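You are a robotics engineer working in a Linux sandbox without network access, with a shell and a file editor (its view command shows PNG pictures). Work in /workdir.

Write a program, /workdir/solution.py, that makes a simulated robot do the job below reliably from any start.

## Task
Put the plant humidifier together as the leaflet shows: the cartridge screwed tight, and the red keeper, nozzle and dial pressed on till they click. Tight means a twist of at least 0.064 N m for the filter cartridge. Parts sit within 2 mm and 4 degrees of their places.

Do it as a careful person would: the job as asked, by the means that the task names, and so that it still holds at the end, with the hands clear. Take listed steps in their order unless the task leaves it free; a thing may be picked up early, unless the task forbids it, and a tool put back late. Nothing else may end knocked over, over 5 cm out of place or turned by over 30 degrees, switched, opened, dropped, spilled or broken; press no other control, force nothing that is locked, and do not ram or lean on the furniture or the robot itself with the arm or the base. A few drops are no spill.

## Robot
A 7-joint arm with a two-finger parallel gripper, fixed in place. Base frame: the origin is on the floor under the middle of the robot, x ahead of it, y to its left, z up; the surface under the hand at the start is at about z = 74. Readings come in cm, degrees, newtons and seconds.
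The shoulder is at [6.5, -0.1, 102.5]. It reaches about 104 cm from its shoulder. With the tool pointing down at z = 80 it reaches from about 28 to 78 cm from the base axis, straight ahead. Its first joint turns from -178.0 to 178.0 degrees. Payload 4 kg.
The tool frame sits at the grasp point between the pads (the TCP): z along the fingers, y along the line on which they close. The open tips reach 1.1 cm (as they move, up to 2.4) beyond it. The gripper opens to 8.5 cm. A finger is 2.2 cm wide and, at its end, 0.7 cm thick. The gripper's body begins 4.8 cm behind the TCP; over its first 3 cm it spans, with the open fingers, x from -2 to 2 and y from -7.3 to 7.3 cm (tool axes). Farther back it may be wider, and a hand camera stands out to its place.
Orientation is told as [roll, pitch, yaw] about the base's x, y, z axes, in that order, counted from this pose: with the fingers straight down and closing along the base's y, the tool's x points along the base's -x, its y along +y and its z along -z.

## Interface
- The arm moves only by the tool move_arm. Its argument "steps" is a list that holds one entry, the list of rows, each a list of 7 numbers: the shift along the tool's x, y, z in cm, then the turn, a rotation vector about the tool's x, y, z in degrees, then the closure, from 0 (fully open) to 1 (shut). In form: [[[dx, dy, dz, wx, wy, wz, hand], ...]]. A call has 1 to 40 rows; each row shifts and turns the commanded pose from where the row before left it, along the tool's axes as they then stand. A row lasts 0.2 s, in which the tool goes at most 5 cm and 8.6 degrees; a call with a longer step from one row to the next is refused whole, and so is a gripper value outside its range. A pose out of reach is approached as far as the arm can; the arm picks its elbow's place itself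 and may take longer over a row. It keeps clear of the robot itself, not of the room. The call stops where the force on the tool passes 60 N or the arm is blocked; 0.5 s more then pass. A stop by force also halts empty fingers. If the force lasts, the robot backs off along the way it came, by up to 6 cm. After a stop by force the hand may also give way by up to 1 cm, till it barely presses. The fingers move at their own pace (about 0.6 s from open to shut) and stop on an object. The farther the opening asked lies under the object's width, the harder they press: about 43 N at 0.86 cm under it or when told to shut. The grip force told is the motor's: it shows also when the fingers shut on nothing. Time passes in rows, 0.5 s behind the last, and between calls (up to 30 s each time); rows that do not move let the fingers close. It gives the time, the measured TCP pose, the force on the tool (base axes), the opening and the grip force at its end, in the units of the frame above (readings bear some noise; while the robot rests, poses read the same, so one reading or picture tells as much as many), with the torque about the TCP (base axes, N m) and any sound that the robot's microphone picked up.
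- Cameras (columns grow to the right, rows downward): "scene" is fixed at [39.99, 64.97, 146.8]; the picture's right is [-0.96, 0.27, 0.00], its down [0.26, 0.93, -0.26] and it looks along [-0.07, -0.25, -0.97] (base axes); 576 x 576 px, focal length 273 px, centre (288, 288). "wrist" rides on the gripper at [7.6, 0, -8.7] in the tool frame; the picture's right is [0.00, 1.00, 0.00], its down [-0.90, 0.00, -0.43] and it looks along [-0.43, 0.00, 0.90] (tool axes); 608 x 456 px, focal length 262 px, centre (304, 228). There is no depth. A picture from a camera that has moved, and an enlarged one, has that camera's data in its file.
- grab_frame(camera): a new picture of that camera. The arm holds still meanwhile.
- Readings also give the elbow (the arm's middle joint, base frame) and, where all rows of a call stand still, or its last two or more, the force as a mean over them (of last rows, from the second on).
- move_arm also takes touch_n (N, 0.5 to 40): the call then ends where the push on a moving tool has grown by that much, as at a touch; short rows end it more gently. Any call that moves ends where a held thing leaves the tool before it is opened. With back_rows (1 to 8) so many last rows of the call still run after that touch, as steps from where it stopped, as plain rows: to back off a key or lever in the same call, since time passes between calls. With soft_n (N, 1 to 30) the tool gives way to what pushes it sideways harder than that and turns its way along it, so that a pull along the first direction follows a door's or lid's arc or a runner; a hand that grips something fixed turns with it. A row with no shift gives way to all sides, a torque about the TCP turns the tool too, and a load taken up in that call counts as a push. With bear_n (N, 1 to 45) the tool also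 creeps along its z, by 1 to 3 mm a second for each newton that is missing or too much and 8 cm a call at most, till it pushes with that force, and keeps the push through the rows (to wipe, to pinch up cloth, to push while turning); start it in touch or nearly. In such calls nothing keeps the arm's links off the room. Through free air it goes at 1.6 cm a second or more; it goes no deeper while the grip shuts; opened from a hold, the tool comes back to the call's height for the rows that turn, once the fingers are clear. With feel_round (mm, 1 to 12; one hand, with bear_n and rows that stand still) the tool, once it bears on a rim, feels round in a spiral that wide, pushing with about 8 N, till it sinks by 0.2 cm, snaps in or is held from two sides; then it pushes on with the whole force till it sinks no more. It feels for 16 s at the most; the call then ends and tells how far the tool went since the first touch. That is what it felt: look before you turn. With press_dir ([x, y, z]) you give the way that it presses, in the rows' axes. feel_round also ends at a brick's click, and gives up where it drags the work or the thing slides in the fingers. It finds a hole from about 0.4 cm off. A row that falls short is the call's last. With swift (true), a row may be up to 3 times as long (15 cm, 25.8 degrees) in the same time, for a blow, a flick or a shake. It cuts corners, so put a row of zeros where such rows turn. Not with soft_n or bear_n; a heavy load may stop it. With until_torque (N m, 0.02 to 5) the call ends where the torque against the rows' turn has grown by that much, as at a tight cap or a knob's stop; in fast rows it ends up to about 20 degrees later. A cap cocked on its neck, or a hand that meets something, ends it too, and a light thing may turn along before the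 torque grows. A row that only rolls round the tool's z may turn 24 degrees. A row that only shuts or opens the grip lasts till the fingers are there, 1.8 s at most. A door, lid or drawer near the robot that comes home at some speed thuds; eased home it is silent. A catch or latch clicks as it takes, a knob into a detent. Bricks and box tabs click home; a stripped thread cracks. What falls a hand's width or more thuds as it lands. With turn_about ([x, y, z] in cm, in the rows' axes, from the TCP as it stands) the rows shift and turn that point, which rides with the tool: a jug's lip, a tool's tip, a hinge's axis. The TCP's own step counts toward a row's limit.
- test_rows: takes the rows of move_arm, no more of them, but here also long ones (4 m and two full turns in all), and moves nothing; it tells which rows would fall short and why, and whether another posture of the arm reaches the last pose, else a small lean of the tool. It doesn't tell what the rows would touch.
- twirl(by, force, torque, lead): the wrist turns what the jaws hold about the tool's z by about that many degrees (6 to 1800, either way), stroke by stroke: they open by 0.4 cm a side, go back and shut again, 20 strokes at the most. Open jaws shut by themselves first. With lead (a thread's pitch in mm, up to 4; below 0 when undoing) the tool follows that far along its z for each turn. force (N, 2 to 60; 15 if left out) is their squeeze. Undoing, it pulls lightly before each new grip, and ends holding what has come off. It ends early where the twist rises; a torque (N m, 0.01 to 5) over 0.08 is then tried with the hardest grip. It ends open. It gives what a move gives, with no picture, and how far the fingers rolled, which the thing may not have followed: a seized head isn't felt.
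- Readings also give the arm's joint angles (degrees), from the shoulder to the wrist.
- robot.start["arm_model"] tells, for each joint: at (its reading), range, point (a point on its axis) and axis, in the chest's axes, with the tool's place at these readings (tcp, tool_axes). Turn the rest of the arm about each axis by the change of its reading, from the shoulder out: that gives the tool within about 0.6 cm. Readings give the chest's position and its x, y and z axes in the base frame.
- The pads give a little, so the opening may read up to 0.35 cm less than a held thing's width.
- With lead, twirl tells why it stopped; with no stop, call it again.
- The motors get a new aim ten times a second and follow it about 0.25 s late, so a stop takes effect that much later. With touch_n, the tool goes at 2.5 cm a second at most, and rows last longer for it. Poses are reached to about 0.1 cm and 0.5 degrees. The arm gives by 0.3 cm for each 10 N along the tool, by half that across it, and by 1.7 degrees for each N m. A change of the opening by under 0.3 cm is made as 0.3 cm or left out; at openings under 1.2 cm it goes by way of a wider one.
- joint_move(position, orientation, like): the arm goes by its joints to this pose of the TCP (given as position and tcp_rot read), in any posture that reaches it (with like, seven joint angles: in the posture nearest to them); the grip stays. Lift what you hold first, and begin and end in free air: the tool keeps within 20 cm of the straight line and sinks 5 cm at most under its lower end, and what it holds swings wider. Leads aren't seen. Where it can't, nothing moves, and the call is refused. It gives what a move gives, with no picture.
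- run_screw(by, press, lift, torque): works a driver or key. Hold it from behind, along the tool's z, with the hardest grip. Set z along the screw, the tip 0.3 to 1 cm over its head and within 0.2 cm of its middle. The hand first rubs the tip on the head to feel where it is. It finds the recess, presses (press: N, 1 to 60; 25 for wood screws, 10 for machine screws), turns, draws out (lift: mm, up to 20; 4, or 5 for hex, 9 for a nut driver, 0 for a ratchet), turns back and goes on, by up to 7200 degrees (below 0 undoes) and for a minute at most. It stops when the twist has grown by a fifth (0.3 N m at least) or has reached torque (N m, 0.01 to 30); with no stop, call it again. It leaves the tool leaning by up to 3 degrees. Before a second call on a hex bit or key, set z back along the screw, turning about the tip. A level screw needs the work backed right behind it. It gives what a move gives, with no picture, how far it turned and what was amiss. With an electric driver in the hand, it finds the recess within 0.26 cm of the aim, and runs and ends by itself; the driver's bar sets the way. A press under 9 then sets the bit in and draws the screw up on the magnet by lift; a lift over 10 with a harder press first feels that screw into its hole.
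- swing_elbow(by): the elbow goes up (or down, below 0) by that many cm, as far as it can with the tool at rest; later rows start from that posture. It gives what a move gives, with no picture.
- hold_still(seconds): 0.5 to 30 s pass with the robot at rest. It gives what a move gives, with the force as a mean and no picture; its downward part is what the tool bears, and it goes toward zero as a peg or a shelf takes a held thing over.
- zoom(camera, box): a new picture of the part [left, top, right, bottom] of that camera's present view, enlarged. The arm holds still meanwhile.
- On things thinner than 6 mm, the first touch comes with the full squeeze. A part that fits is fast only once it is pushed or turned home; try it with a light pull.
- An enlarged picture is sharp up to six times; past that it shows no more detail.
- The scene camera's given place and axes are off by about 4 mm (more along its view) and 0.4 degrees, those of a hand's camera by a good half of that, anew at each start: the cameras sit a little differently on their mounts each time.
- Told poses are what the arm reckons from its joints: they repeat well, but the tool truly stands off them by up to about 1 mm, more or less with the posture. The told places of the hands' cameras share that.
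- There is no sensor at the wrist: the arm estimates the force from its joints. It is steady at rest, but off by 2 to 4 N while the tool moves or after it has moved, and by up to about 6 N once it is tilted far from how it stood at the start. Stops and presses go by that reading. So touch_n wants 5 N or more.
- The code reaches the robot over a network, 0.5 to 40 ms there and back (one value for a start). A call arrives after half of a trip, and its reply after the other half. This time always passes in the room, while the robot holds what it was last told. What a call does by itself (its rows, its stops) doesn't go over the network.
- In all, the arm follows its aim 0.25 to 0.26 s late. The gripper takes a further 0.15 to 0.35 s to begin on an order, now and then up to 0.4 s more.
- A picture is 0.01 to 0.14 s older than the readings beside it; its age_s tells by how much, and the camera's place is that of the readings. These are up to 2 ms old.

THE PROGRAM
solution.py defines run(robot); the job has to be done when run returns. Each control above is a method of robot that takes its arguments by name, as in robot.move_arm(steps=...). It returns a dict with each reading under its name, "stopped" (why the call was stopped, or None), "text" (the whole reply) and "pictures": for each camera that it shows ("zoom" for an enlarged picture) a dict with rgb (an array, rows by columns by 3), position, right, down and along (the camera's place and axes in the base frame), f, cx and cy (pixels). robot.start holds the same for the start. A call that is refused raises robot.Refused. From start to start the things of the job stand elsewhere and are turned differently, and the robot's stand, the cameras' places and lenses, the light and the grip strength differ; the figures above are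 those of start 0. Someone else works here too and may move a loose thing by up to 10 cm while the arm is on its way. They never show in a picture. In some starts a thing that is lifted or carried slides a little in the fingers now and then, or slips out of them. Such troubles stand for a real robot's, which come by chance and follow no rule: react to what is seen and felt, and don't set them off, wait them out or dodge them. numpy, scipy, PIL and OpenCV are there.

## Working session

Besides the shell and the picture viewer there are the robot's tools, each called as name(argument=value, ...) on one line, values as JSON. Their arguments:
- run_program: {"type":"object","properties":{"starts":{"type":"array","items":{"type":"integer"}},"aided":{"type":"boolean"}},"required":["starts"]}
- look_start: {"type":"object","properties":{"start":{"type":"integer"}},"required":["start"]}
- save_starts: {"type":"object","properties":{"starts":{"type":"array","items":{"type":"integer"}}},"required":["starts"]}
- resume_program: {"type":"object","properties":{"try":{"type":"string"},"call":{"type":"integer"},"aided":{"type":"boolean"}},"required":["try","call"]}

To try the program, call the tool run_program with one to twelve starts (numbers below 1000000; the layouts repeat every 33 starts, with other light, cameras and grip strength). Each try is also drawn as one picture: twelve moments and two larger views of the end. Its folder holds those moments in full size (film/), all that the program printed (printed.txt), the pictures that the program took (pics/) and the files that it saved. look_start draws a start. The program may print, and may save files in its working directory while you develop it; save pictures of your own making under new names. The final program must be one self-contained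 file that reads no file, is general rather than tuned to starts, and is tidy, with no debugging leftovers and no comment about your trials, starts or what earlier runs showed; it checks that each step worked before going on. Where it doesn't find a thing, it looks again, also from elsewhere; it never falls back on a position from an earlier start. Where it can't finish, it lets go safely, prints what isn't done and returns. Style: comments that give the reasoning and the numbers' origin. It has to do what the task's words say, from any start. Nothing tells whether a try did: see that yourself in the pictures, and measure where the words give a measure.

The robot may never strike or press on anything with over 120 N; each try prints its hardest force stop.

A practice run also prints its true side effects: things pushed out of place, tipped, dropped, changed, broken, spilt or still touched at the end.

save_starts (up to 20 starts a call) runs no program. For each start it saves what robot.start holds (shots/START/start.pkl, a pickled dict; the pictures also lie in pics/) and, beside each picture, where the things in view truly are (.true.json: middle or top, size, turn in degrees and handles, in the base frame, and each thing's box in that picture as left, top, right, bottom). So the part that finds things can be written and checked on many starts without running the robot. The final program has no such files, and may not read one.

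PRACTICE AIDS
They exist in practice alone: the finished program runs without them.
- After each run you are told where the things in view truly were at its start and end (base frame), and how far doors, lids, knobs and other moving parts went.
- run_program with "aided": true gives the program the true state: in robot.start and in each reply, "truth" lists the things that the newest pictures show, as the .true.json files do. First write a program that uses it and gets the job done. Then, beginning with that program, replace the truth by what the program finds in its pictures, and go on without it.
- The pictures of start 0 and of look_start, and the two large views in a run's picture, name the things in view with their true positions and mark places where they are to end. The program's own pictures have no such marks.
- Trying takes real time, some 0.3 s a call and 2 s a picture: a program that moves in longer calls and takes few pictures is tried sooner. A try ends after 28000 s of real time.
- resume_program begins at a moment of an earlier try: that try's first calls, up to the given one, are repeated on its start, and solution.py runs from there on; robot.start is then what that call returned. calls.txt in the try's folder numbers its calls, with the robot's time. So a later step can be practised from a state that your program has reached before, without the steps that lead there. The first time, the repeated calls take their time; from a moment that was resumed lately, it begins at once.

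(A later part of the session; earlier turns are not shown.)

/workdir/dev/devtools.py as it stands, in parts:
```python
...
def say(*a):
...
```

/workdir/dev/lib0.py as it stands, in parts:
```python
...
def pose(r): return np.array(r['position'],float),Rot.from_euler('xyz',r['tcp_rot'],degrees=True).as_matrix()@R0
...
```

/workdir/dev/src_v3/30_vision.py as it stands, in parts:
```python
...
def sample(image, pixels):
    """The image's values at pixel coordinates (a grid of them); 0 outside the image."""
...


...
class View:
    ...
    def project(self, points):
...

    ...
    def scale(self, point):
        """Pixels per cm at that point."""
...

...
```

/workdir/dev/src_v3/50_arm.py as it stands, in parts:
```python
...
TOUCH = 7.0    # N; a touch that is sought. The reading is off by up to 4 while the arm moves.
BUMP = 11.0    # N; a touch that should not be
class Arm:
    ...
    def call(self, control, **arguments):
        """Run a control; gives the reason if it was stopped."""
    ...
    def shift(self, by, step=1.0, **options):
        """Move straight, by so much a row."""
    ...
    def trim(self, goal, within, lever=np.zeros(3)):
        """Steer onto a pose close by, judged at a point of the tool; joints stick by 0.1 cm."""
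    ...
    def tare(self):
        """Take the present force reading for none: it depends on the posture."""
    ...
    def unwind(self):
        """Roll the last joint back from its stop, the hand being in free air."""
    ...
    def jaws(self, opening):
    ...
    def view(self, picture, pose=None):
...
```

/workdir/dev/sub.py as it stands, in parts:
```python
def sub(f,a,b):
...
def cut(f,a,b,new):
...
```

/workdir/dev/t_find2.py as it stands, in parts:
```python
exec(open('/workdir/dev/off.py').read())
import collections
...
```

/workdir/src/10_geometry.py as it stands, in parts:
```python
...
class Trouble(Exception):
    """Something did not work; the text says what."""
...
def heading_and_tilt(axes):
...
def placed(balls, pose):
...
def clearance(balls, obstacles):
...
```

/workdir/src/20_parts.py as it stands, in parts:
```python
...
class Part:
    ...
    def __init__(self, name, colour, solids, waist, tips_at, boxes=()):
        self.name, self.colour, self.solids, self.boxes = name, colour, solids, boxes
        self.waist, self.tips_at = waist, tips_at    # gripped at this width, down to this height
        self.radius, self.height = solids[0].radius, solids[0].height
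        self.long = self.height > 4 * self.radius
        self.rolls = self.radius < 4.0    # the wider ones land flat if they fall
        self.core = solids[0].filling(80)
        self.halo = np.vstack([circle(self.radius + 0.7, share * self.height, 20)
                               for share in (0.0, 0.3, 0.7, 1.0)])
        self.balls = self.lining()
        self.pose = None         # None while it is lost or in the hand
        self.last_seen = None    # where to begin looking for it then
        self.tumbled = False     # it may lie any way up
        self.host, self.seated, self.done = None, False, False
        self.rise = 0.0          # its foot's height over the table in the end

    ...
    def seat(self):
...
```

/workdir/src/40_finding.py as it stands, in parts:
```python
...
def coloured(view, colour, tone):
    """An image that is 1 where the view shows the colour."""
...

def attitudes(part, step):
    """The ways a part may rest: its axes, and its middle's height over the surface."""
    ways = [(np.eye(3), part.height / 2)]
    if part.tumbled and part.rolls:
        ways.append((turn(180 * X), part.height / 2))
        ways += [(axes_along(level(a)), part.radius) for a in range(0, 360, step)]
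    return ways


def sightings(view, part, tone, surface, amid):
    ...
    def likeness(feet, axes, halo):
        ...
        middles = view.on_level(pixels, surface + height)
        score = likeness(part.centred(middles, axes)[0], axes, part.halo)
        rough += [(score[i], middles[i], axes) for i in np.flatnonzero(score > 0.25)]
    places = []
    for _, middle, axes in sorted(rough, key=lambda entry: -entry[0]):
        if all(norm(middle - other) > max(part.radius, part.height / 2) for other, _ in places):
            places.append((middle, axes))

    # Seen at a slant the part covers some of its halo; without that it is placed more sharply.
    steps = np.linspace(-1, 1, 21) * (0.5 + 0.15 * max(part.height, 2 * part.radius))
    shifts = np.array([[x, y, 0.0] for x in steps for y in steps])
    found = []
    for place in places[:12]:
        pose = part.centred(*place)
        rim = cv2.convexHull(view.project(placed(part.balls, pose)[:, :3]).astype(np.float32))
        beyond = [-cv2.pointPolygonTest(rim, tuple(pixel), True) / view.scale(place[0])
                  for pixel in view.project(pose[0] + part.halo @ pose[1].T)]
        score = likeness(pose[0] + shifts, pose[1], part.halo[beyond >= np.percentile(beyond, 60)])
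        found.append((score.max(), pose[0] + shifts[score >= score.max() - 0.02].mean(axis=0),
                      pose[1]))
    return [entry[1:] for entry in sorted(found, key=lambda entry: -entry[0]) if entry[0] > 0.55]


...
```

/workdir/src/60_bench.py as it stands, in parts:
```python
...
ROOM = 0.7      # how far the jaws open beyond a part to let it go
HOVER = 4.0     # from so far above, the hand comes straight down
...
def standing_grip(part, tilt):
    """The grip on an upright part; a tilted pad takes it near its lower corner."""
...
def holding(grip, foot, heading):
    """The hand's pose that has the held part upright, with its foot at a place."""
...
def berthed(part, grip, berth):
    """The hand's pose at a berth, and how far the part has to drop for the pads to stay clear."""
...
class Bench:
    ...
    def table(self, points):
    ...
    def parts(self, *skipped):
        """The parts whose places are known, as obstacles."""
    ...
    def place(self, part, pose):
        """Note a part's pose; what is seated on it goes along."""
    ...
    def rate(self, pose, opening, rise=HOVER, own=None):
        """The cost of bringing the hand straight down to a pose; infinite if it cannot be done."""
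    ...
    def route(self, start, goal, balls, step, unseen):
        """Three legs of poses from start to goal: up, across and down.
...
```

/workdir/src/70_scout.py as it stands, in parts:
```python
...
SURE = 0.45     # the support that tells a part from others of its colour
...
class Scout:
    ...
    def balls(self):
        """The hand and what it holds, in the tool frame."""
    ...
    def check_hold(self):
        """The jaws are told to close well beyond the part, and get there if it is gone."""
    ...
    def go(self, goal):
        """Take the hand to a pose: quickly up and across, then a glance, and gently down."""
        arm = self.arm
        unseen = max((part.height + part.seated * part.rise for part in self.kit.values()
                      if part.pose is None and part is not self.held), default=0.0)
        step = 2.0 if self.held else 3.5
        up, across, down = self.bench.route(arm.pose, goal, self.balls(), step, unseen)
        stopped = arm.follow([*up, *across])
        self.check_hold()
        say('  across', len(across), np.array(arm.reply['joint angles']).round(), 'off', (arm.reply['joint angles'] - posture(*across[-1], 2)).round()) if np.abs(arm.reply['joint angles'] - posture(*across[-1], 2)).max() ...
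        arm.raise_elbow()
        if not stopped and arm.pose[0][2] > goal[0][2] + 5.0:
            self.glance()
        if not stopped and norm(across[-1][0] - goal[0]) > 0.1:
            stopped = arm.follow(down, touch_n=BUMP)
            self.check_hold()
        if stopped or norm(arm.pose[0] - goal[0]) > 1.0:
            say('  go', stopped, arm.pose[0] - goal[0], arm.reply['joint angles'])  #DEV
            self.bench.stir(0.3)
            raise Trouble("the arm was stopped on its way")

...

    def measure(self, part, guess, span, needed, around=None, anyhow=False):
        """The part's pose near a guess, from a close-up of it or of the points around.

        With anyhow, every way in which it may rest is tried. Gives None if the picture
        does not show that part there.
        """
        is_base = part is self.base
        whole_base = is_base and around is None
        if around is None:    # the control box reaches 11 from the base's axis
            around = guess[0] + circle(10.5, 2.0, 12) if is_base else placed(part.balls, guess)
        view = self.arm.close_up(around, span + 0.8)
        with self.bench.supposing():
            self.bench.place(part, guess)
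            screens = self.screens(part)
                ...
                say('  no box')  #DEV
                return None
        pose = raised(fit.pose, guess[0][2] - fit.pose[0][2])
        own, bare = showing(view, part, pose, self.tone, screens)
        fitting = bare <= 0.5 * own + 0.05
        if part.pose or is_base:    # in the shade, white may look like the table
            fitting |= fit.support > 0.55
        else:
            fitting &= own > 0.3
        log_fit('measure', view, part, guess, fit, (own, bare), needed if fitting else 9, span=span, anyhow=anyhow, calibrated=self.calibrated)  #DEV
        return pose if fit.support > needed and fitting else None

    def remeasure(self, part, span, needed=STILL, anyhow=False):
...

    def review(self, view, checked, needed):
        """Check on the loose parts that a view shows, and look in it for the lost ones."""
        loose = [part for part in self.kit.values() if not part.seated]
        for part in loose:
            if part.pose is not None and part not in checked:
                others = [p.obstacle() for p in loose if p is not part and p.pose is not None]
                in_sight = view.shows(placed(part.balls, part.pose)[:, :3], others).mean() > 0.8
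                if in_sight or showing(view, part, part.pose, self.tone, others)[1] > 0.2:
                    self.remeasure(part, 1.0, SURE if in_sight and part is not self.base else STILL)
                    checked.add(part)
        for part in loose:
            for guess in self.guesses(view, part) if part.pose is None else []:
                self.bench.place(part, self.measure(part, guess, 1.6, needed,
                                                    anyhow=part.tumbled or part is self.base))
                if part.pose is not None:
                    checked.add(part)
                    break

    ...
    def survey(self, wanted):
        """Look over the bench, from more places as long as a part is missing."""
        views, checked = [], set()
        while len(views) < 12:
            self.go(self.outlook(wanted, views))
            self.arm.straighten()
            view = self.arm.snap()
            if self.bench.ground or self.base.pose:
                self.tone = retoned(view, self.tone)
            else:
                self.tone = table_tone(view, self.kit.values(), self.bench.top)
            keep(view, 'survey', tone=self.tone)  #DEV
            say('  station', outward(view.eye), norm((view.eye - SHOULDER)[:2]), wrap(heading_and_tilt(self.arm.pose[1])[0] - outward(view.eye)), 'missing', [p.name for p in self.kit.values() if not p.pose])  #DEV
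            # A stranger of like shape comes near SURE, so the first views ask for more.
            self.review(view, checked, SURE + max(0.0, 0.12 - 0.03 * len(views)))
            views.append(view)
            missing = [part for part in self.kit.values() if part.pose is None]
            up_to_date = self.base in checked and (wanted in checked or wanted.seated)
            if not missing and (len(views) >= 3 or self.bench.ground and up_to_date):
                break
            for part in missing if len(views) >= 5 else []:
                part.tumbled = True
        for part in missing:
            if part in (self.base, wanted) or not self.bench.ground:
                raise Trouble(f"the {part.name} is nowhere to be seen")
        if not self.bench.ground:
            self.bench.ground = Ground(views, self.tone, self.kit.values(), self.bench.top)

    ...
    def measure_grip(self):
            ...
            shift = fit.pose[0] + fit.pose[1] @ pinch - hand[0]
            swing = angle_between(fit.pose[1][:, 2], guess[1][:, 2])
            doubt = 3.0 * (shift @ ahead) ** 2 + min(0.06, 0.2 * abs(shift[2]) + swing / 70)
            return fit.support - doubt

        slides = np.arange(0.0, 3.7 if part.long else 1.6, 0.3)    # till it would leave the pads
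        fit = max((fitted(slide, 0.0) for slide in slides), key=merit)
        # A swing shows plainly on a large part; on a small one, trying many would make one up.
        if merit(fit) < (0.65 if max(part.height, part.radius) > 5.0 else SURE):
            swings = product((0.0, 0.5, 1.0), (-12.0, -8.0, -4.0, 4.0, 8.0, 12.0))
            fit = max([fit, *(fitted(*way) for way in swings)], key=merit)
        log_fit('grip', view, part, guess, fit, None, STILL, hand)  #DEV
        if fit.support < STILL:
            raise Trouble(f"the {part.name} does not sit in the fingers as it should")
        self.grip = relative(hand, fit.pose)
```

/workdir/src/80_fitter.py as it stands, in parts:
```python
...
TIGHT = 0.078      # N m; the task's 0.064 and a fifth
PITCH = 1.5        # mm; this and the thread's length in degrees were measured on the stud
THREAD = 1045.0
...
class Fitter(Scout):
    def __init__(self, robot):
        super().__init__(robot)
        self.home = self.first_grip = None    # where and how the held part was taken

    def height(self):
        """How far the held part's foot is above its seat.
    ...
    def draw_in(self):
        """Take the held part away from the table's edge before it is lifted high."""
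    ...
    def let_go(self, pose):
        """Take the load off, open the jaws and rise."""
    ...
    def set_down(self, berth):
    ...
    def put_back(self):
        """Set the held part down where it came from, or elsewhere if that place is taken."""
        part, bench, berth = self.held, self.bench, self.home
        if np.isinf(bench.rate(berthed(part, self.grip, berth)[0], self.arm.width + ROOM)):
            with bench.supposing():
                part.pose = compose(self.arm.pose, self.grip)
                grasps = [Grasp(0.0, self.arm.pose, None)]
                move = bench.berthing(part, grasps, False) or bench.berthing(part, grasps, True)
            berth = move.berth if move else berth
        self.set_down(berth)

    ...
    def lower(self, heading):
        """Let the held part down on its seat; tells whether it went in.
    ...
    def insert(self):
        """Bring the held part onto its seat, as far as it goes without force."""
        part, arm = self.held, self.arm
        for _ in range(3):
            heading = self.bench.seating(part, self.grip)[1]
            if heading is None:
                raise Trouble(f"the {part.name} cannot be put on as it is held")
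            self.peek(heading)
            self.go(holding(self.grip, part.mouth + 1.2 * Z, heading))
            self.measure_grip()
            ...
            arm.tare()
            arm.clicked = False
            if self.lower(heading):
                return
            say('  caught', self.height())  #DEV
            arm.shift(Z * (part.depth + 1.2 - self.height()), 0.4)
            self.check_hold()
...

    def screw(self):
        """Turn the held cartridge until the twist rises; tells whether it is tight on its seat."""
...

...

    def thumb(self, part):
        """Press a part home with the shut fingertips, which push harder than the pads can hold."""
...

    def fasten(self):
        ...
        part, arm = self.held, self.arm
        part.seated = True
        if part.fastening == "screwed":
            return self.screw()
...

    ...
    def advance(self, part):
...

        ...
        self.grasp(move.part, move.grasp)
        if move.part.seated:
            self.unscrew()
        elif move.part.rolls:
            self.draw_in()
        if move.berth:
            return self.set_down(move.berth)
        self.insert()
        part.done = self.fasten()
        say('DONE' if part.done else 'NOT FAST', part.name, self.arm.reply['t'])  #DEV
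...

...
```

```bash
cd /workdir && cp -r src dev/src_v4 && cat > /tmp/ed1.py <<'EOF'
import sys; sys.path.insert(0,'/workdir/dev')
from sub import sub, cut
F='/workdir/src/40_finding.py'
sub(F,'''def attitudes(part, step):''','''def fringe(view, part, pose):
    """The points of a part's halo that lie farthest from it in a view: at a slant it hides some."""
    rim = cv2.convexHull(view.project(placed(part.balls, pose)[:, :3]).astype(np.float32))
    beyond = [-cv2.pointPolygonTest(rim, tuple(pixel), True)
              for pixel in view.project(pose[0] + part.halo @ pose[1].T)]
    return part.halo[beyond >= np.percentile(beyond, 60)]


def alone(view, part, pose, tone):
    """The share of a part's surroundings at which the view shows bare table."""
    points = pose[0] + fringe(view, part, pose) @ pose[1].T
    return float(np.mean(sample(coloured(view, "table", tone), view.project(points[None]))))


def attitudes(part, step):''')
sub(F,'''    # Seen at a slant the part covers some of its halo; without that it is placed more sharply.
    steps''','''    # With the fringe in place of the whole halo, the part is placed more sharply.
    steps''')
sub(F,'''        rim = cv2.convexHull(view.project(placed(part.balls, pose)[:, :3]).astype(np.float32))
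        beyond = [-cv2.pointPolygonTest(rim, tuple(pixel), True) / view.scale(place[0])
                  for pixel in view.project(pose[0] + part.halo @ pose[1].T)]
        score = likeness(pose[0] + shifts, pose[1], part.halo[beyond >= np.percentile(beyond, 60)])
''','''        score = likeness(pose[0] + shifts, pose[1], fringe(view, part, pose))
''')
F='/workdir/src/70_scout.py'
sub(F,'''    def measure(self, part, guess, span, needed, around=None, anyhow=False):
        """The part's pose near a guess, from a close-up of it or of the points around.

        With anyhow, every way in which it may rest is tried. Gives None if the picture
        does not show that part there.
        """''','''    def measure(self, part, guess, span, needed, around=None, anyhow=False, doubt=0.0):
        """The part's pose near a guess, from a close-up of it or of the points around.

        With anyhow, every way in which it may rest is tried. Gives None if the picture
        does not show that part there; doubt, from 0 to 1, makes that test stricter.
        """''')
sub(F,'''            fitting &= own > 0.3
''','''            fitting &= own > 0.3
        # A piece of another thing may fit fairly well, but is seldom whole and amid bare table.
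        needed += doubt * (0.08 + 0.3 * (2.0 - own - alone(view, part, pose, self.tone)))
''')
sub(F,'''    def review(self, view, checked, needed):''','''    def review(self, view, checked, doubt):''')
sub(F,'''                self.bench.place(part, self.measure(part, guess, 1.6, needed,
                                                    anyhow=part.tumbled or part is self.base))''','''                self.bench.place(part, self.measure(part, guess, 1.6, SURE, doubt=doubt,
                                                    anyhow=part.tumbled or part is self.base))''')
sub(F,'''            # A stranger of like shape comes near SURE, so the first views ask for more.
            self.review(view, checked, SURE + max(0.0, 0.12 - 0.03 * len(views)))
''','''            self.review(view, checked, doubt=max(0.0, 1.0 - len(views) / 6))
''')
sub(F,'''        for part in missing:
            if part in (self.base, wanted) or not self.bench.ground:
                raise Trouble(f"the {part.name} is nowhere to be seen")
''','''        if missing:
            self.bench.ground = None    # the part may have been mapped as clutter
            raise Trouble(f"the {missing[0].name} is nowhere to be seen")
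''')
sub(F,'''        up, across, down = self.bench.route(arm.pose, goal, self.balls(), step, unseen)
''','''        try:
            up, across, down = self.bench.route(arm.pose, goal, self.balls(), step, unseen)
        except Trouble:
            if arm.pose[0][2] < self.bench.top + 25.0:    # back the way it came, to where room is
                arm.shift(HOVER * Z, 0.4, touch_n=BUMP)
            raise
''')
F='/workdir/src/80_fitter.py'
sub(F,'''        self.home = self.first_grip = None    # where and how the held part was taken
''','''        self.home = self.first_grip = None    # where and how the held part was taken
        self.turned = 0.0                     # how far the cartridge has been screwed on
''')
sub(F,'''        if np.isinf(bench.rate(berthed(part, self.grip, berth)[0], self.arm.width + ROOM)):
''','''        pose = berthed(part, self.grip, berth)[0]
        if (np.isinf(bench.rate(pose, self.arm.width + ROOM))
                or clearance(placed(self.balls(), pose), bench.parts()) < 0.0):
''')
sub(F,'''            if self.lower(heading):
                return
''','''            if self.lower(heading):
                part.seated, self.turned = True, 0.0
                return
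''')
cut(F,'''    def screw(self):''','''    def thumb(self, part):''','''    def twirl(self, by, **options):
        """Turn the held cartridge; gives the reason if that was stopped.

        The hand wanders a little with each stroke, so after a whole run it is steered back.
        """
        part, arm = self.held, self.arm
        stopped = arm.call("twirl", by=by, lead=float(np.copysign(PITCH, by)), **options)
        self.turned += arm.reply.get("fingers rolled", 0.0)
        arm.asked = arm.width
        if not stopped:
            foot = part.seat + np.clip(THREAD - self.turned, 0.0, THREAD) / 3600.0 * PITCH * Z
            arm.trim(holding(standing_grip(part, 0.0), foot, heading_and_tilt(arm.pose[1])[0]), 0.1)
        return stopped

    def screw(self):
        """Turn the held cartridge until the twist rises; tells whether it is tight on its seat."""
        part, arm = self.held, self.arm
        stopped = None
        while not stopped and self.turned < THREAD + 360.0:
            stopped = self.twirl(360.0, force=20, torque=TIGHT)
        tight = "twist" in (stopped or "")
        # A twist that rises well before the thread's end comes from a cocked cartridge.
        if not stopped or tight and self.turned < THREAD - 240.0:
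            self.unscrew()
            raise Trouble("the cartridge does not take its thread")
        if tight:    # a short, harder stroke makes sure; more would only turn the base along
            self.twirl(30.0, force=30, torque=0.11)
        arm.tare()
        self.let_go((part.seat, np.eye(3)))
        arm.unwind()
        return tight

    def unscrew(self):
        """Take the held cartridge off its stud again, for a fresh start."""
        part, arm = self.held, self.arm
        for _ in range(6):
            if self.twirl(-360.0, force=30):
                break
        part.seated = False
        arm.jaws(part.waist - 1.0)
        arm.shift(2.0 * Z, 0.2, touch_n=TOUCH)
        arm.unwind()
        self.grip = self.first_grip = standing_grip(part, 0.0)
        self.check_hold()

''')
sub(F,'''        part.seated = True
        if part.fastening == "screwed":''','''        if part.fastening == "screwed":''')
sub(F,'''        if move.part.seated:
            self.unscrew()
        elif move.part.rolls:
            self.draw_in()
        if move.berth:
            return self.set_down(move.berth)
        self.insert()
''','''        if not move.part.seated:    # a cartridge is, if the fingers lost it while they screwed
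            if move.part.rolls:
                self.draw_in()
            if move.berth:
                return self.set_down(move.berth)
            self.insert()
''')
EOF
cat dev/sub.py; python3 /tmp/ed1.py && sed -n '/def twirl/,/def thumb/p' src/80_fitter.py | tail -20
cat > dev/e13.py <<'EOF'


# experiment: interrupt the first screwing, and judge the first tight stop as cocked
_tw = Fitter.twirl; _st = [0]
def tw(self, by, **o):
    r = _tw(self, by, **o)
    say('   after', self.turned, self.arm.pose[0] - self.held.seat, self.arm.reply['tcp_rot'], r)
    if _st[0] == 0:
        _st[0] = 1; return 'the grip shut on nothing'
    if _st[0] == 1 and r and 'twist' in r:
        _st[0] = 2; self.turned -= 300.0
    return r
Fitter.twirl = tw
EOF
dev/build.sh e13.py
```

```text
def sub(f,a,b):
    f='/workdir/src/'+f if '/' not in f else f
    s=open(f).read(); assert s.count(a)==1,(f,a,s.count(a)); open(f,'w').write(s.replace(a,b))
def cut(f,a,b,new):
    f='/workdir/src/'+f if '/' not in f else f
    s=open(f).read(); assert s.count(a)==1,(f,a,s.count(a)); i=s.index(a); j=s.index(b,i+1) if b else len(s); open(f,'w').write(s[:i]+new+s[j:])
            self.twirl(30.0, force=30, torque=0.11)
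        arm.tare()
        self.let_go((part.seat, np.eye(3)))
        arm.unwind()
        return tight

    def unscrew(self):
        """Take the held cartridge off its stud again, for a fresh start."""
        part, arm = self.held, self.arm
        for _ in range(6):
            if self.twirl(-360.0, force=30):
                break
        part.seated = False
        arm.jaws(part.waist - 1.0)
        arm.shift(2.0 * Z, 0.2, touch_n=TOUCH)
        arm.unwind()
        self.grip = self.first_grip = standing_grip(part, 0.0)
        self.check_hold()

    def thumb(self, part):
NO ATTR view __dict__ 2193
```

run_program(starts=[24,106], aided=true)

```text
start 24: the program ran to its end; ended at 1204 s after 638 calls; force stops 0; side effects: none; picture: runs/036_start24/film.png
truly, at the start (base frame, cm): humidifier base middle [36.2, 53.4, 77.0], turned -36.0 degrees; float ring middle [25.2, 57.9, 74.7], turned 154.0 degrees; humidifier tank middle [31.5, 71.9, 79.0], turned 75.0 degrees; mist pipe middle [59.8, 42.2, 81.5], turned 104.0 degrees; tank lid middle [44.5, 27.9, 75.4], turned 78.0 degrees; float keeper middle [30.7, 41.0, 74.7], turned -113.0 degrees; filter cartridge middle [14.3, 65.6, 75.3], turned 48.0 degrees; mist nozzle middle [22.8, 45.0, 75.3], turned 61.0 degrees; mist dial middle [34.1, 33.2, 74.9], turned 66.0 degrees
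truly, at the end (base frame, cm): humidifier base middle [36.9, 53.6, 77.0], turned -41.0 degrees; humidifier tank middle [38.6, 55.4, 83.4], turned 65.0 degrees; mist pipe middle [38.5, 55.4, 84.9], turned 126.0 degrees; tank lid middle [38.6, 55.4, 89.1], turned 87.0 degrees; mist nozzle middle [38.5, 55.4, 92.8], turned 50.0 degrees; mist dial middle [32.7, 48.8, 77.8], turned -163.0 degrees; heat sink middle [2.9, 69.1, 75.5], turned 135.0 degrees
At the cartridge: the cartridge does not take its thread.
The humidifier is put together.

start 106: the program ran to its end; ended at 1403 s after 781 calls; force stops 0; side effects: none; picture: runs/036_start106/film.png
truly, at the start (base frame, cm): humidifier base middle [44.0, 39.4, 77.0], turned -46.0 degrees; float ring middle [31.4, 29.5, 74.7], turned 160.0 degrees; humidifier tank middle [29.2, 53.5, 79.0], turned 84.0 degrees; mist pipe middle [67.6, 38.9, 81.5], turned 110.0 degrees; tank lid middle [57.6, 28.3, 75.4], turned 120.0 degrees; float keeper middle [58.0, 44.1, 74.7], turned -7.0 degrees; filter cartridge middle [39.8, 47.8, 75.3], turned -51.0 degrees; mist nozzle middle [74.6, 44.1, 75.3], turned -25.0 degrees; mist dial middle [46.2, 25.2, 74.9], turned 173.0 degrees; purple name label middle [75.7, 15.6, 78.7], turned -45.0 degrees; humidifier leaflet middle [58.2, 68.6, 87.3], turned -42.0 degrees
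truly, at the end (base frame, cm): humidifier base middle [41.2, 36.6, 77.0], turned -96.0 degrees; humidifier tank middle [43.7, 36.3, 83.4], turned 61.0 degrees; mist pipe middle [43.6, 36.4, 84.9], turned 119.0 degrees; tank lid middle [43.7, 36.3, 89.1], turned 135.0 degrees; mist nozzle middle [43.6, 36.4, 92.8], turned -63.0 degrees; mist dial middle [34.8, 37.2, 77.8], turned -18.0 degrees; heat sink middle [10.0, 62.0, 75.5], turned 135.0 degrees; thumb knob middle [22.4, 66.0, 75.3], turned 135.0 degrees; heat sink middle [15.5, 67.5, 75.5], turned 135.0 degrees; light module middle [1.7, 61.4, 74.9], turned 135.0 degrees
At the cartridge: the cartridge does not take its thread.
The humidifier is put together.
```

```bash
cd /workdir && for s in 24 106; do grep -E "twirl|fingers rolled|after|TROUBLE|DONE|NOT FAST|set down|took|station.*missing \['" runs/036_start$s/log.txt | cut -c1-230; sed -n 1,40p runs/036_start$s/log.txt | grep REJECT | cut -c1-150; done
```

```text
   9   station 48.73 41.89 -0.13 missing ['base', 'float ring', 'keeper', 'cartridge', 'tank', 'pipe', 'lid', 'nozzle', 'dial']
  25   station 63.66 52.04 0.19 missing ['tank']
  29   station 76.88 42.04 0.07 missing ['tank']
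  32   station 57.18 62.05 -0.08 missing ['tank']
  78   took float ring 2.18 33.90 miss [-0.03 -0.02  0.  ]
 101 DONE float ring 142.90
 127   took keeper 1.36 37.40 miss [ 0.04 -0.02  0.02]
 158 DONE keeper 218.80
 191   took cartridge 2.61 34.20 miss [-0.03  0.03  0.02]
 202   set down cartridge [0.   0.03 0.06] drop 0.00 load 0.60
 235   took cartridge 2.61 32.50 miss [0.03 0.02 0.01]
 255    > twirl {'by': 360.0, 'lead': 1.5, 'force': 20, 'torque': 0.078}
 255    < 385.80 [40.13, 53.45, 82.12] [0.1, 0.4, 57.3] F [-0.15, -1.71, 0.76] M [0.33, 0.04, 0.01] w 3.82 0.00 ['fingers rolled: 360.0', 'strokes: 3']
 255    after 360.00 [-0.07  0.01  4.78] [0.1, 0.4, 57.3] None
 261 NOT FAST cartridge 394.40
 287   took cartridge 2.57 32.40 miss [-0.05 -0.05 -0.07]
 288    > twirl {'by': 360.0, 'lead': 1.5, 'force': 20, 'torque': 0.078}
 288    < 452.60 [40.11, 53.0, 81.66] [-0.3, 0.0, 57.3] F [0.06, -1.27, 1.17] M [0.3, 0.17, -0.06] w 3.82 0.10 ['fingers rolled: 360.0', 'strokes: 3']
 290    after 720.00 [0.06 0.01 4.63] [0.2, 0.2, 57.3] None
 291    > twirl {'by': 360.0, 'lead': 1.5, 'force': 20, 'torque': 0.078}
 291    < 494.20 [40.15, 53.17, 81.88] [-0.3, 0.1, 117.4] F [0.13, -0.74, 0.84] M [0.13, -0.01, -0.03] w 3.82 0.10 ['fingers rolled: 322.0', 'strokes: 4', 'stopped: the twist at the wrist rose to the torque asked for']
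 291    after 1042.00 [-0.02 -0.25  4.54] [-0.3, 0.1, 117.4] the twist at the wrist rose to the torque asked for
 292    > twirl {'by': -360.0, 'lead': -1.5, 'force': 30}
 292    < 522.40 [40.4, 53.08, 82.05] [0.1, 0.0, -62.7] F [0.32, -1.09, 1.4] M [0.22, 0.13, -0.07] w 3.82 0.10 ['fingers rolled: -360.0', 'strokes: 3']
 294    after 382.00 [-0.03  0.05  4.8 ] [0.1, 0.0, -62.7] None
 295    > twirl {'by': -360.0, 'lead': -1.5, 'force': 30}
 295    < 565.20 [40.67, 53.47, 82.36] [0.5, 0.3, -63.0] F [1.44, -1.08, 0.91] M [0.38, 0.21, 0.02] w 3.82 0.00 ['fingers rolled: -360.0', 'strokes: 4']
 297    after 22.00 [0.03 0.02 5.  ] [0.2, -0.1, -63.0] None
 298    > twirl {'by': -360.0, 'lead': -1.5, 'force': 30}
 298    < 606.40 [40.68, 53.42, 83.08] [0.6, 0.4, -63.3] F [0.7, -1.9, 0.0] M [0.44, 0.12, -0.1] w 2.61 40.00 ['fingers rolled: -360.0', 'strokes: 4', 'stopped: it has come off its thread and is still held']
 298    after -338.00 [0.51 0.   5.74] [0.6, 0.4, -63.3] it has come off its thread and is still held
 302 TROUBLE the cartridge does not take its thread 
 311   set down cartridge [ 0.03  0.05 -0.13] drop 0.00 load 2.60
 340   took cartridge 2.57 32.30 miss [-0.02  0.05 -0.06]
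 360    > twirl {'by': 360.0, 'lead': 1.5, 'force': 20, 'torque': 0.078}
 360    < 713.20 [40.7, 53.58, 82.09] [0.4, 0.7, 132.2] F [-0.12, -1.72, 1.84] M [0.35, 0.02, -0.09] w 3.82 0.00 ['fingers rolled: 360.0', 'strokes: 3']
 362    after 360.00 [ 0.05 -0.08  4.74] [0.0, 0.0, 132.2] None
 363    > twirl {'by': 360.0, 'lead': 1.5, 'force': 20, 'torque': 0.078}
 363    < 747.50 [40.77, 53.4, 82.0] [-0.7, 0.1, 132.1] F [1.22, -1.68, 0.59] M [0.32, 0.12, -0.02] w 3.82 0.10 ['fingers rolled: 360.0', 'strokes: 3']
 365    after 720.00 [-0.03 -0.03  4.58] [0.0, -0.1, 132.1] None
 366    > twirl {'by': 360.0, 'lead': 1.5, 'force': 20, 'torque': 0.078}
 366    < 789.00 [40.85, 53.32, 81.84] [-0.4, 0.3, -158.2] F [0.45, -2.21, 0.99] M [0.3, 0.03, 0.03] w 3.82 0.00 ['fingers rolled: 325.0', 'strokes: 4', 'stopped: the twist at the wrist rose to the torque asked for']
 366    after 1045.00 [ 0.14 -0.16  4.5 ] [-0.4, 0.3, -158.2] the twist at the wrist rose to the torque asked for
 367    > twirl {'by': 30.0, 'lead': 1.5, 'force': 30, 'torque': 0.11}
 367    < 801.10 [40.84, 53.3, 81.85] [-0.4, 0.3, -164.7] F [0.56, -1.18, 2.11] M [0.22, 0.02, 0.08] w 3.82 0.10 ['fingers rolled: 2.0', 'strokes: 2', 'stopped: the twist at the wrist rose to the torque asked for']
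 367    after 1047.00 [ 0.13 -0.18  4.51] [-0.4, 0.3, -164.7] the twist at the wrist rose to the torque asked for
 371 DONE cartridge 806.00
 396   took tank 3.51 36.40 miss [ 0.03 -0.01 -0.01]
 419 DONE tank 873.40
 444   took pipe 2.77 35.40 miss [-0.01 -0.06 -0.01]
 468 DONE pipe 952.40
 491   took lid 4.17 33.30 miss [ 0.01 -0.06  0.03]
 512 DONE lid 1019.10
 536   took nozzle 3.35 35.10 miss [ 0.01 -0.04  0.02]
 571 DONE nozzle 1103.30
 592   took dial 2.57 34.30 miss [-0.01 -0.   -0.02]
 628 DONE dial 1188.90
  14   measure #7 tank sup 0.76 fill 0.79/0.00 moved [ 0.33  0.5  -0.58] turn 0.0 ERR [ 0.13 -0.25 -0.58] ang 0 tilt 0 REJECT
  17   measure #10 nozzle sup 0.41 fill 0.90/0.00 moved [-0.27  0.08  0.02] turn 0.0 ERR [-3.27 39.34  0.07] ang 0 tilt 0 REJECT
  18   measure #11 nozzle sup 0.49 fill 0.57/0.00 moved [-0.53  0.38  0.03] turn 0.0 ERR [-8.59 34.13  0.08] ang 0 tilt 0 REJECT
  19   measure #12 nozzle sup 0.27 fill 0.93/0.00 moved [-0.33  0.77  0.11] turn 0.0 ERR [-3.25 39.13  0.16] ang 0 tilt 0 REJECT
  20   measure #13 nozzle sup 0.36 fill 0.65/0.00 moved [-0.75  0.86  0.04] turn 0.0 ERR [-8.53 33.93  0.09] ang 0 tilt 0 REJECT
  26   measure #17 tank sup 0.61 fill 0.86/0.00 moved [-0.23 -0.26 -0.36] turn 0.0 ERR [ 0.04 -0.37 -0.36] ang 0 tilt 0 REJECT
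   8   station 44.77 42.10 -0.32 missing ['base', 'float ring', 'keeper', 'cartridge', 'tank', 'pipe', 'lid', 'nozzle', 'dial']
  29   station 40.61 51.92 -44.81 missing ['tank', 'nozzle']
  35   station 59.37 51.93 -0.22 missing ['tank', 'nozzle']
  42   station 21.67 61.99 0.08 missing ['tank']
  45   station 42.43 42.15 44.77 missing ['tank']
  90   took base 2.16 40.10 miss [ 0.01 -0.02 -0.07]
  97   set down base [ 0.01 -0.01  0.04] drop 0.00 load -1.00
 125   took float ring 2.11 36.60 miss [0.   0.03 0.06]
 146 DONE float ring 202.10
 178   took keeper 1.39 36.60 miss [-0.04 -0.01 -0.06]
 211 DONE keeper 287.10
 242   took cartridge 2.57 36.30 miss [ 0.03 -0.04 -0.02]
 256   set down cartridge [-0.   -0.05 -0.01] drop 0.09 load 2.00
 287   took cartridge 2.57 35.60 miss [ 0.02 -0.01  0.04]
 302   set down cartridge [-0.08  0.04  0.05] drop 0.00 load 0.40
 332   took cartridge 2.57 35.50 miss [ 0.04 -0.04  0.02]
 358    > twirl {'by': 360.0, 'lead': 1.5, 'force': 20, 'torque': 0.078}
 358    < 537.60 [43.54, 33.65, 82.37] [0.0, 1.1, 86.4] F [-0.37, 0.4, -0.45] M [-0.04, -0.06, -0.05] w 3.84 0.10 ['fingers rolled: 360.0', 'strokes: 3']
 360    after 360.00 [-0.02 -0.05  4.72] [-0.1, 0.2, 86.4] None
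 366 NOT FAST cartridge 546.90
 389   took cartridge 2.57 35.60 miss [ 0.01 -0.03  0.01]
 390    > twirl {'by': 360.0, 'lead': 1.5, 'force': 20, 'torque': 0.078}
 390    < 604.40 [43.55, 33.35, 81.82] [-0.1, -0.2, 86.6] F [-0.15, 1.37, -0.22] M [-0.18, -0.1, 0.13] w 3.84 0.00 ['fingers rolled: 360.0', 'strokes: 3']
 392    after 720.00 [-0.    0.04  4.61] [-0.1, -0.2, 86.6] None
 393    > twirl {'by': 360.0, 'lead': 1.5, 'force': 20, 'torque': 0.078}
 393    < 646.90 [43.36, 33.33, 82.05] [-0.9, -0.1, 154.6] F [0.09, 0.71, -0.64] M [-0.05, -0.02, -0.02] w 3.84 0.10 ['fingers rolled: 325.0', 'strokes: 4', 'stopped: the twist at the wrist rose to the torque asked for']
 393    after 1045.00 [-0.18 -0.06  4.62] [-0.9, -0.1, 154.6] the twist at the wrist rose to the torque asked for
 394    > twirl {'by': -360.0, 'lead': -1.5, 'force': 30}
 394    < 674.60 [43.52, 33.3, 82.23] [-0.3, 0.6, -24.9] F [-0.38, -0.24, -0.24] M [0.06, -0.03, 0.1] w 3.79 0.10 ['fingers rolled: -360.0', 'strokes: 3']
 396    after 385.00 [-0.04  0.    4.82] [-0.2, 0.1, -24.9] None
 397    > twirl {'by': -360.0, 'lead': -1.5, 'force': 30}
 397    < 714.60 [43.54, 33.28, 82.39] [-0.1, -0.1, -25.0] F [-0.62, 2.04, -0.13] M [-0.3, -0.13, 0.06] w 3.79 0.00 ['fingers rolled: -360.0', 'strokes: 4']
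 399    after 25.00 [-0.01 -0.01  4.93] [-0.1, -0.1, -25.0] None
 400    > twirl {'by': -360.0, 'lead': -1.5, 'force': 30}
 400    < 752.30 [43.43, 33.33, 83.07] [0.1, -0.6, -25.2] F [0.3, 1.0, -1.5] M [-0.18, 0.03, 0.07] w 2.59 43.90 ['fingers rolled: -360.0', 'strokes: 4', 'stopped: it has come off its thread and is still held']
 400    after -335.00 [-0.11 -0.06  5.64] [0.1, -0.6, -25.2] it has come off its thread and is still held
 404 TROUBLE the cartridge does not take its thread 
 414   set down cartridge [0.05 0.03 0.15] drop 0.00 load 1.20
 443   took cartridge 2.59 35.60 miss [ 0.04 -0.04  0.03]
 473    > twirl {'by': 360.0, 'lead': 1.5, 'force': 20, 'torque': 0.078}
 473    < 872.50 [43.41, 33.21, 82.3] [0.5, 0.8, 86.1] F [0.5, 0.88, 0.28] M [-0.29, 0.05, 0.09] w 3.84 0.00 ['fingers rolled: 360.0', 'strokes: 3']
 475    after 360.00 [0.06 0.02 4.79] [0.0, 0.1, 86.1] None
 476    > twirl {'by': 360.0, 'lead': 1.5, 'force': 20, 'torque': 0.078}
 476    < 906.70 [43.4, 33.17, 82.19] [0.3, 0.0, 86.2] F [-0.66, 1.84, 1.48] M [-0.27, -0.05, -0.08] w 3.84 0.00 ['fingers rolled: 360.0', 'strokes: 3']
 478    after 720.00 [-0.04 -0.    4.62] [0.3, 0.0, 86.2] None
 479    > twirl {'by': 360.0, 'lead': 1.5, 'force': 20, 'torque': 0.078}
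 479    < 948.50 [43.38, 33.14, 81.94] [0.1, -0.3, 154.1] F [-1.49, 1.32, -0.03] M [-0.14, -0.24, 0.13] w 3.84 0.00 ['fingers rolled: 326.0', 'strokes: 4', 'stopped: the twist at the wrist rose to the torque asked for']
 479    after 1046.00 [-0.1  -0.16  4.51] [0.1, -0.3, 154.1] the twist at the wrist rose to the torque asked for
 480    > twirl {'by': 30.0, 'lead': 1.5, 'force': 30, 'torque': 0.11}
 480    < 960.50 [43.34, 33.13, 81.96] [0.1, -0.3, 144.5] F [-1.51, 2.64, 1.53] M [-0.44, -0.34, 0.0] w 3.84 0.10 ['fingers rolled: 2.0', 'strokes: 2', 'stopped: the twist at the wrist rose to the torque asked for']
 480    after 1048.00 [-0.14 -0.17  4.53] [0.1, -0.3, 144.5] the twist at the wrist rose to the torque asked for
 484 DONE cartridge 965.50
 509   took tank 3.48 39.20 miss [-0.02  0.06  0.01]
 532 DONE tank 1031.40
 555   took pipe 2.71 39.00 miss [-0.02 -0.01  0.03]
 583 DONE pipe 1110.60
 610   took lid 4.20 38.50 miss [-0.02  0.01 -0.02]
 633 DONE lid 1185.20
 661   took nozzle 3.36 38.70 miss [ 0.05  0.03 -0.08]
 706 DONE nozzle 1287.10
 729   took dial 2.59 36.80 miss [0.02 0.   0.  ]
 771 DONE dial 1388.20
  13   measure #6 tank sup 0.61 fill 0.88/0.00 moved [ 0.21 -0.48  0.41] turn 0.0 ERR [-0.05  0.13  0.41] ang 0 tilt 0 REJECT
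  16   measure #9 nozzle sup 0.35 fill 1.00/0.00 moved [-0.14  0.32  0.13] turn 0.0 ERR [-48.42  34.97   0.18] ang 0 tilt 0 REJECT
  17   measure #10 nozzle sup 0.31 fill 0.99/0.00 moved [-0.07  0.49 -0.02] turn 0.0 ERR [-53.91  29.61   0.03] ang 0 tilt 0 REJECT
  18   measure #11 nozzle sup 0.28 fill 0.98/0.00 moved [-0.07  0.01  0.02] turn 0.0 ERR [-48.6   35.1    0.07] ang 0 tilt 0 REJECT
  19   measure #12 nozzle sup 0.28 fill 1.00/0.00 moved [ 0.23 -0.63  0.01] turn 0.0 ERR [-53.93  29.5    0.06] ang 0 tilt 0 REJECT
  20   measure #13 nozzle sup 0.22 fill 0.80/0.19 moved [-0.13 -0.27  0.03] turn 0.0 ERR [-47.12  28.     0.08] ang 0 tilt 0 REJECT
  21   measure #14 nozzle sup 0.82 fill 0.62/0.00 moved [0.28 1.1  0.06] turn 0.0 ERR [0.96 0.18 0.11] ang 0 tilt 0 REJECT
  22   measure #15 nozzle sup 0.83 fill 0.62/0.00 moved [0.06 0.87 0.06] turn 0.0 ERR [0.96 0.18 0.11] ang 0 tilt 0 REJECT
  23   measure #16 nozzle sup 0.38 fill 1.00/0.00 moved [-0.34  0.91  0.23] turn 0.0 ERR [-48.42  34.83   0.28] ang 0 tilt 0 REJECT
  24   measure #17 nozzle sup 0.42 fill 0.69/0.00 moved [ 0.42  0.88 -0.06] turn 0.0 ERR [-54.25  32.66  -0.01] ang 0 tilt 0 REJECT
  25   measure #18 nozzle sup 0.47 fill 0.74/0.00 moved [0.6  0.95 0.03] turn 0.0 ERR [-48.46  38.52   0.08] ang 0 tilt 0 REJECT
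  30   measure #21 nozzle sup 0.49 fill 1.00/0.00 moved [ 0.36 -0.27 -0.27] turn 0.0 ERR [ 0.82  0.31 -0.22] ang 0 tilt 0 REJECT
  31   measure #22 nozzle sup 0.77 fill 0.09/0.00 moved [-0.19  0.19 -0.01] turn 0.0 ERR [ 5.5  -2.06  0.04] ang 0 tilt 0 REJECT
  32   measure #23 nozzle sup 0.80 fill 0.08/0.00 moved [0.81 0.01 0.02] turn 0.0 ERR [ 5.48 -2.07  0.07] ang 0 tilt 0 REJECT
  36   measure #25 tank sup 0.54 fill 0.77/0.00 moved [ 0.27 -0.5  -0.01] turn 0.0 ERR [ 0.03 -0.12 -0.01] ang 0 tilt 0 REJECT
```

```bash
cd /workdir && cat > /tmp/ed2.py <<'EOF'
import sys; sys.path.insert(0,'/workdir/dev')
from sub import sub, cut
F='70_scout.py'
sub(F,'''        # A piece of another thing may fit fairly well, but is seldom whole and amid bare table.
        needed += doubt * (0.08 + 0.3 * (2.0 - own - alone(view, part, pose, self.tone)))
''','''        # A bit of another thing may fit a small part, but is seldom whole and amid bare table.
        flaws = 0.0 if part.large else 2.0 - own - alone(view, part, pose, self.tone)
        needed += doubt * (0.1 + 0.3 * flaws)
''')
sub(F,'''(0.65 if max(part.height, part.radius) > 5.0 else SURE)''','''(0.65 if part.large else SURE)''')
sub('20_parts.py','''        self.long = self.height > 4 * self.radius
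''','''        self.long, self.large = self.height > 4 * self.radius, max(self.height, self.radius) > 5.0
''')
EOF
python3 /tmp/ed2.py && dev/build.sh
```

```text
NO ATTR view __dict__ 2194
```

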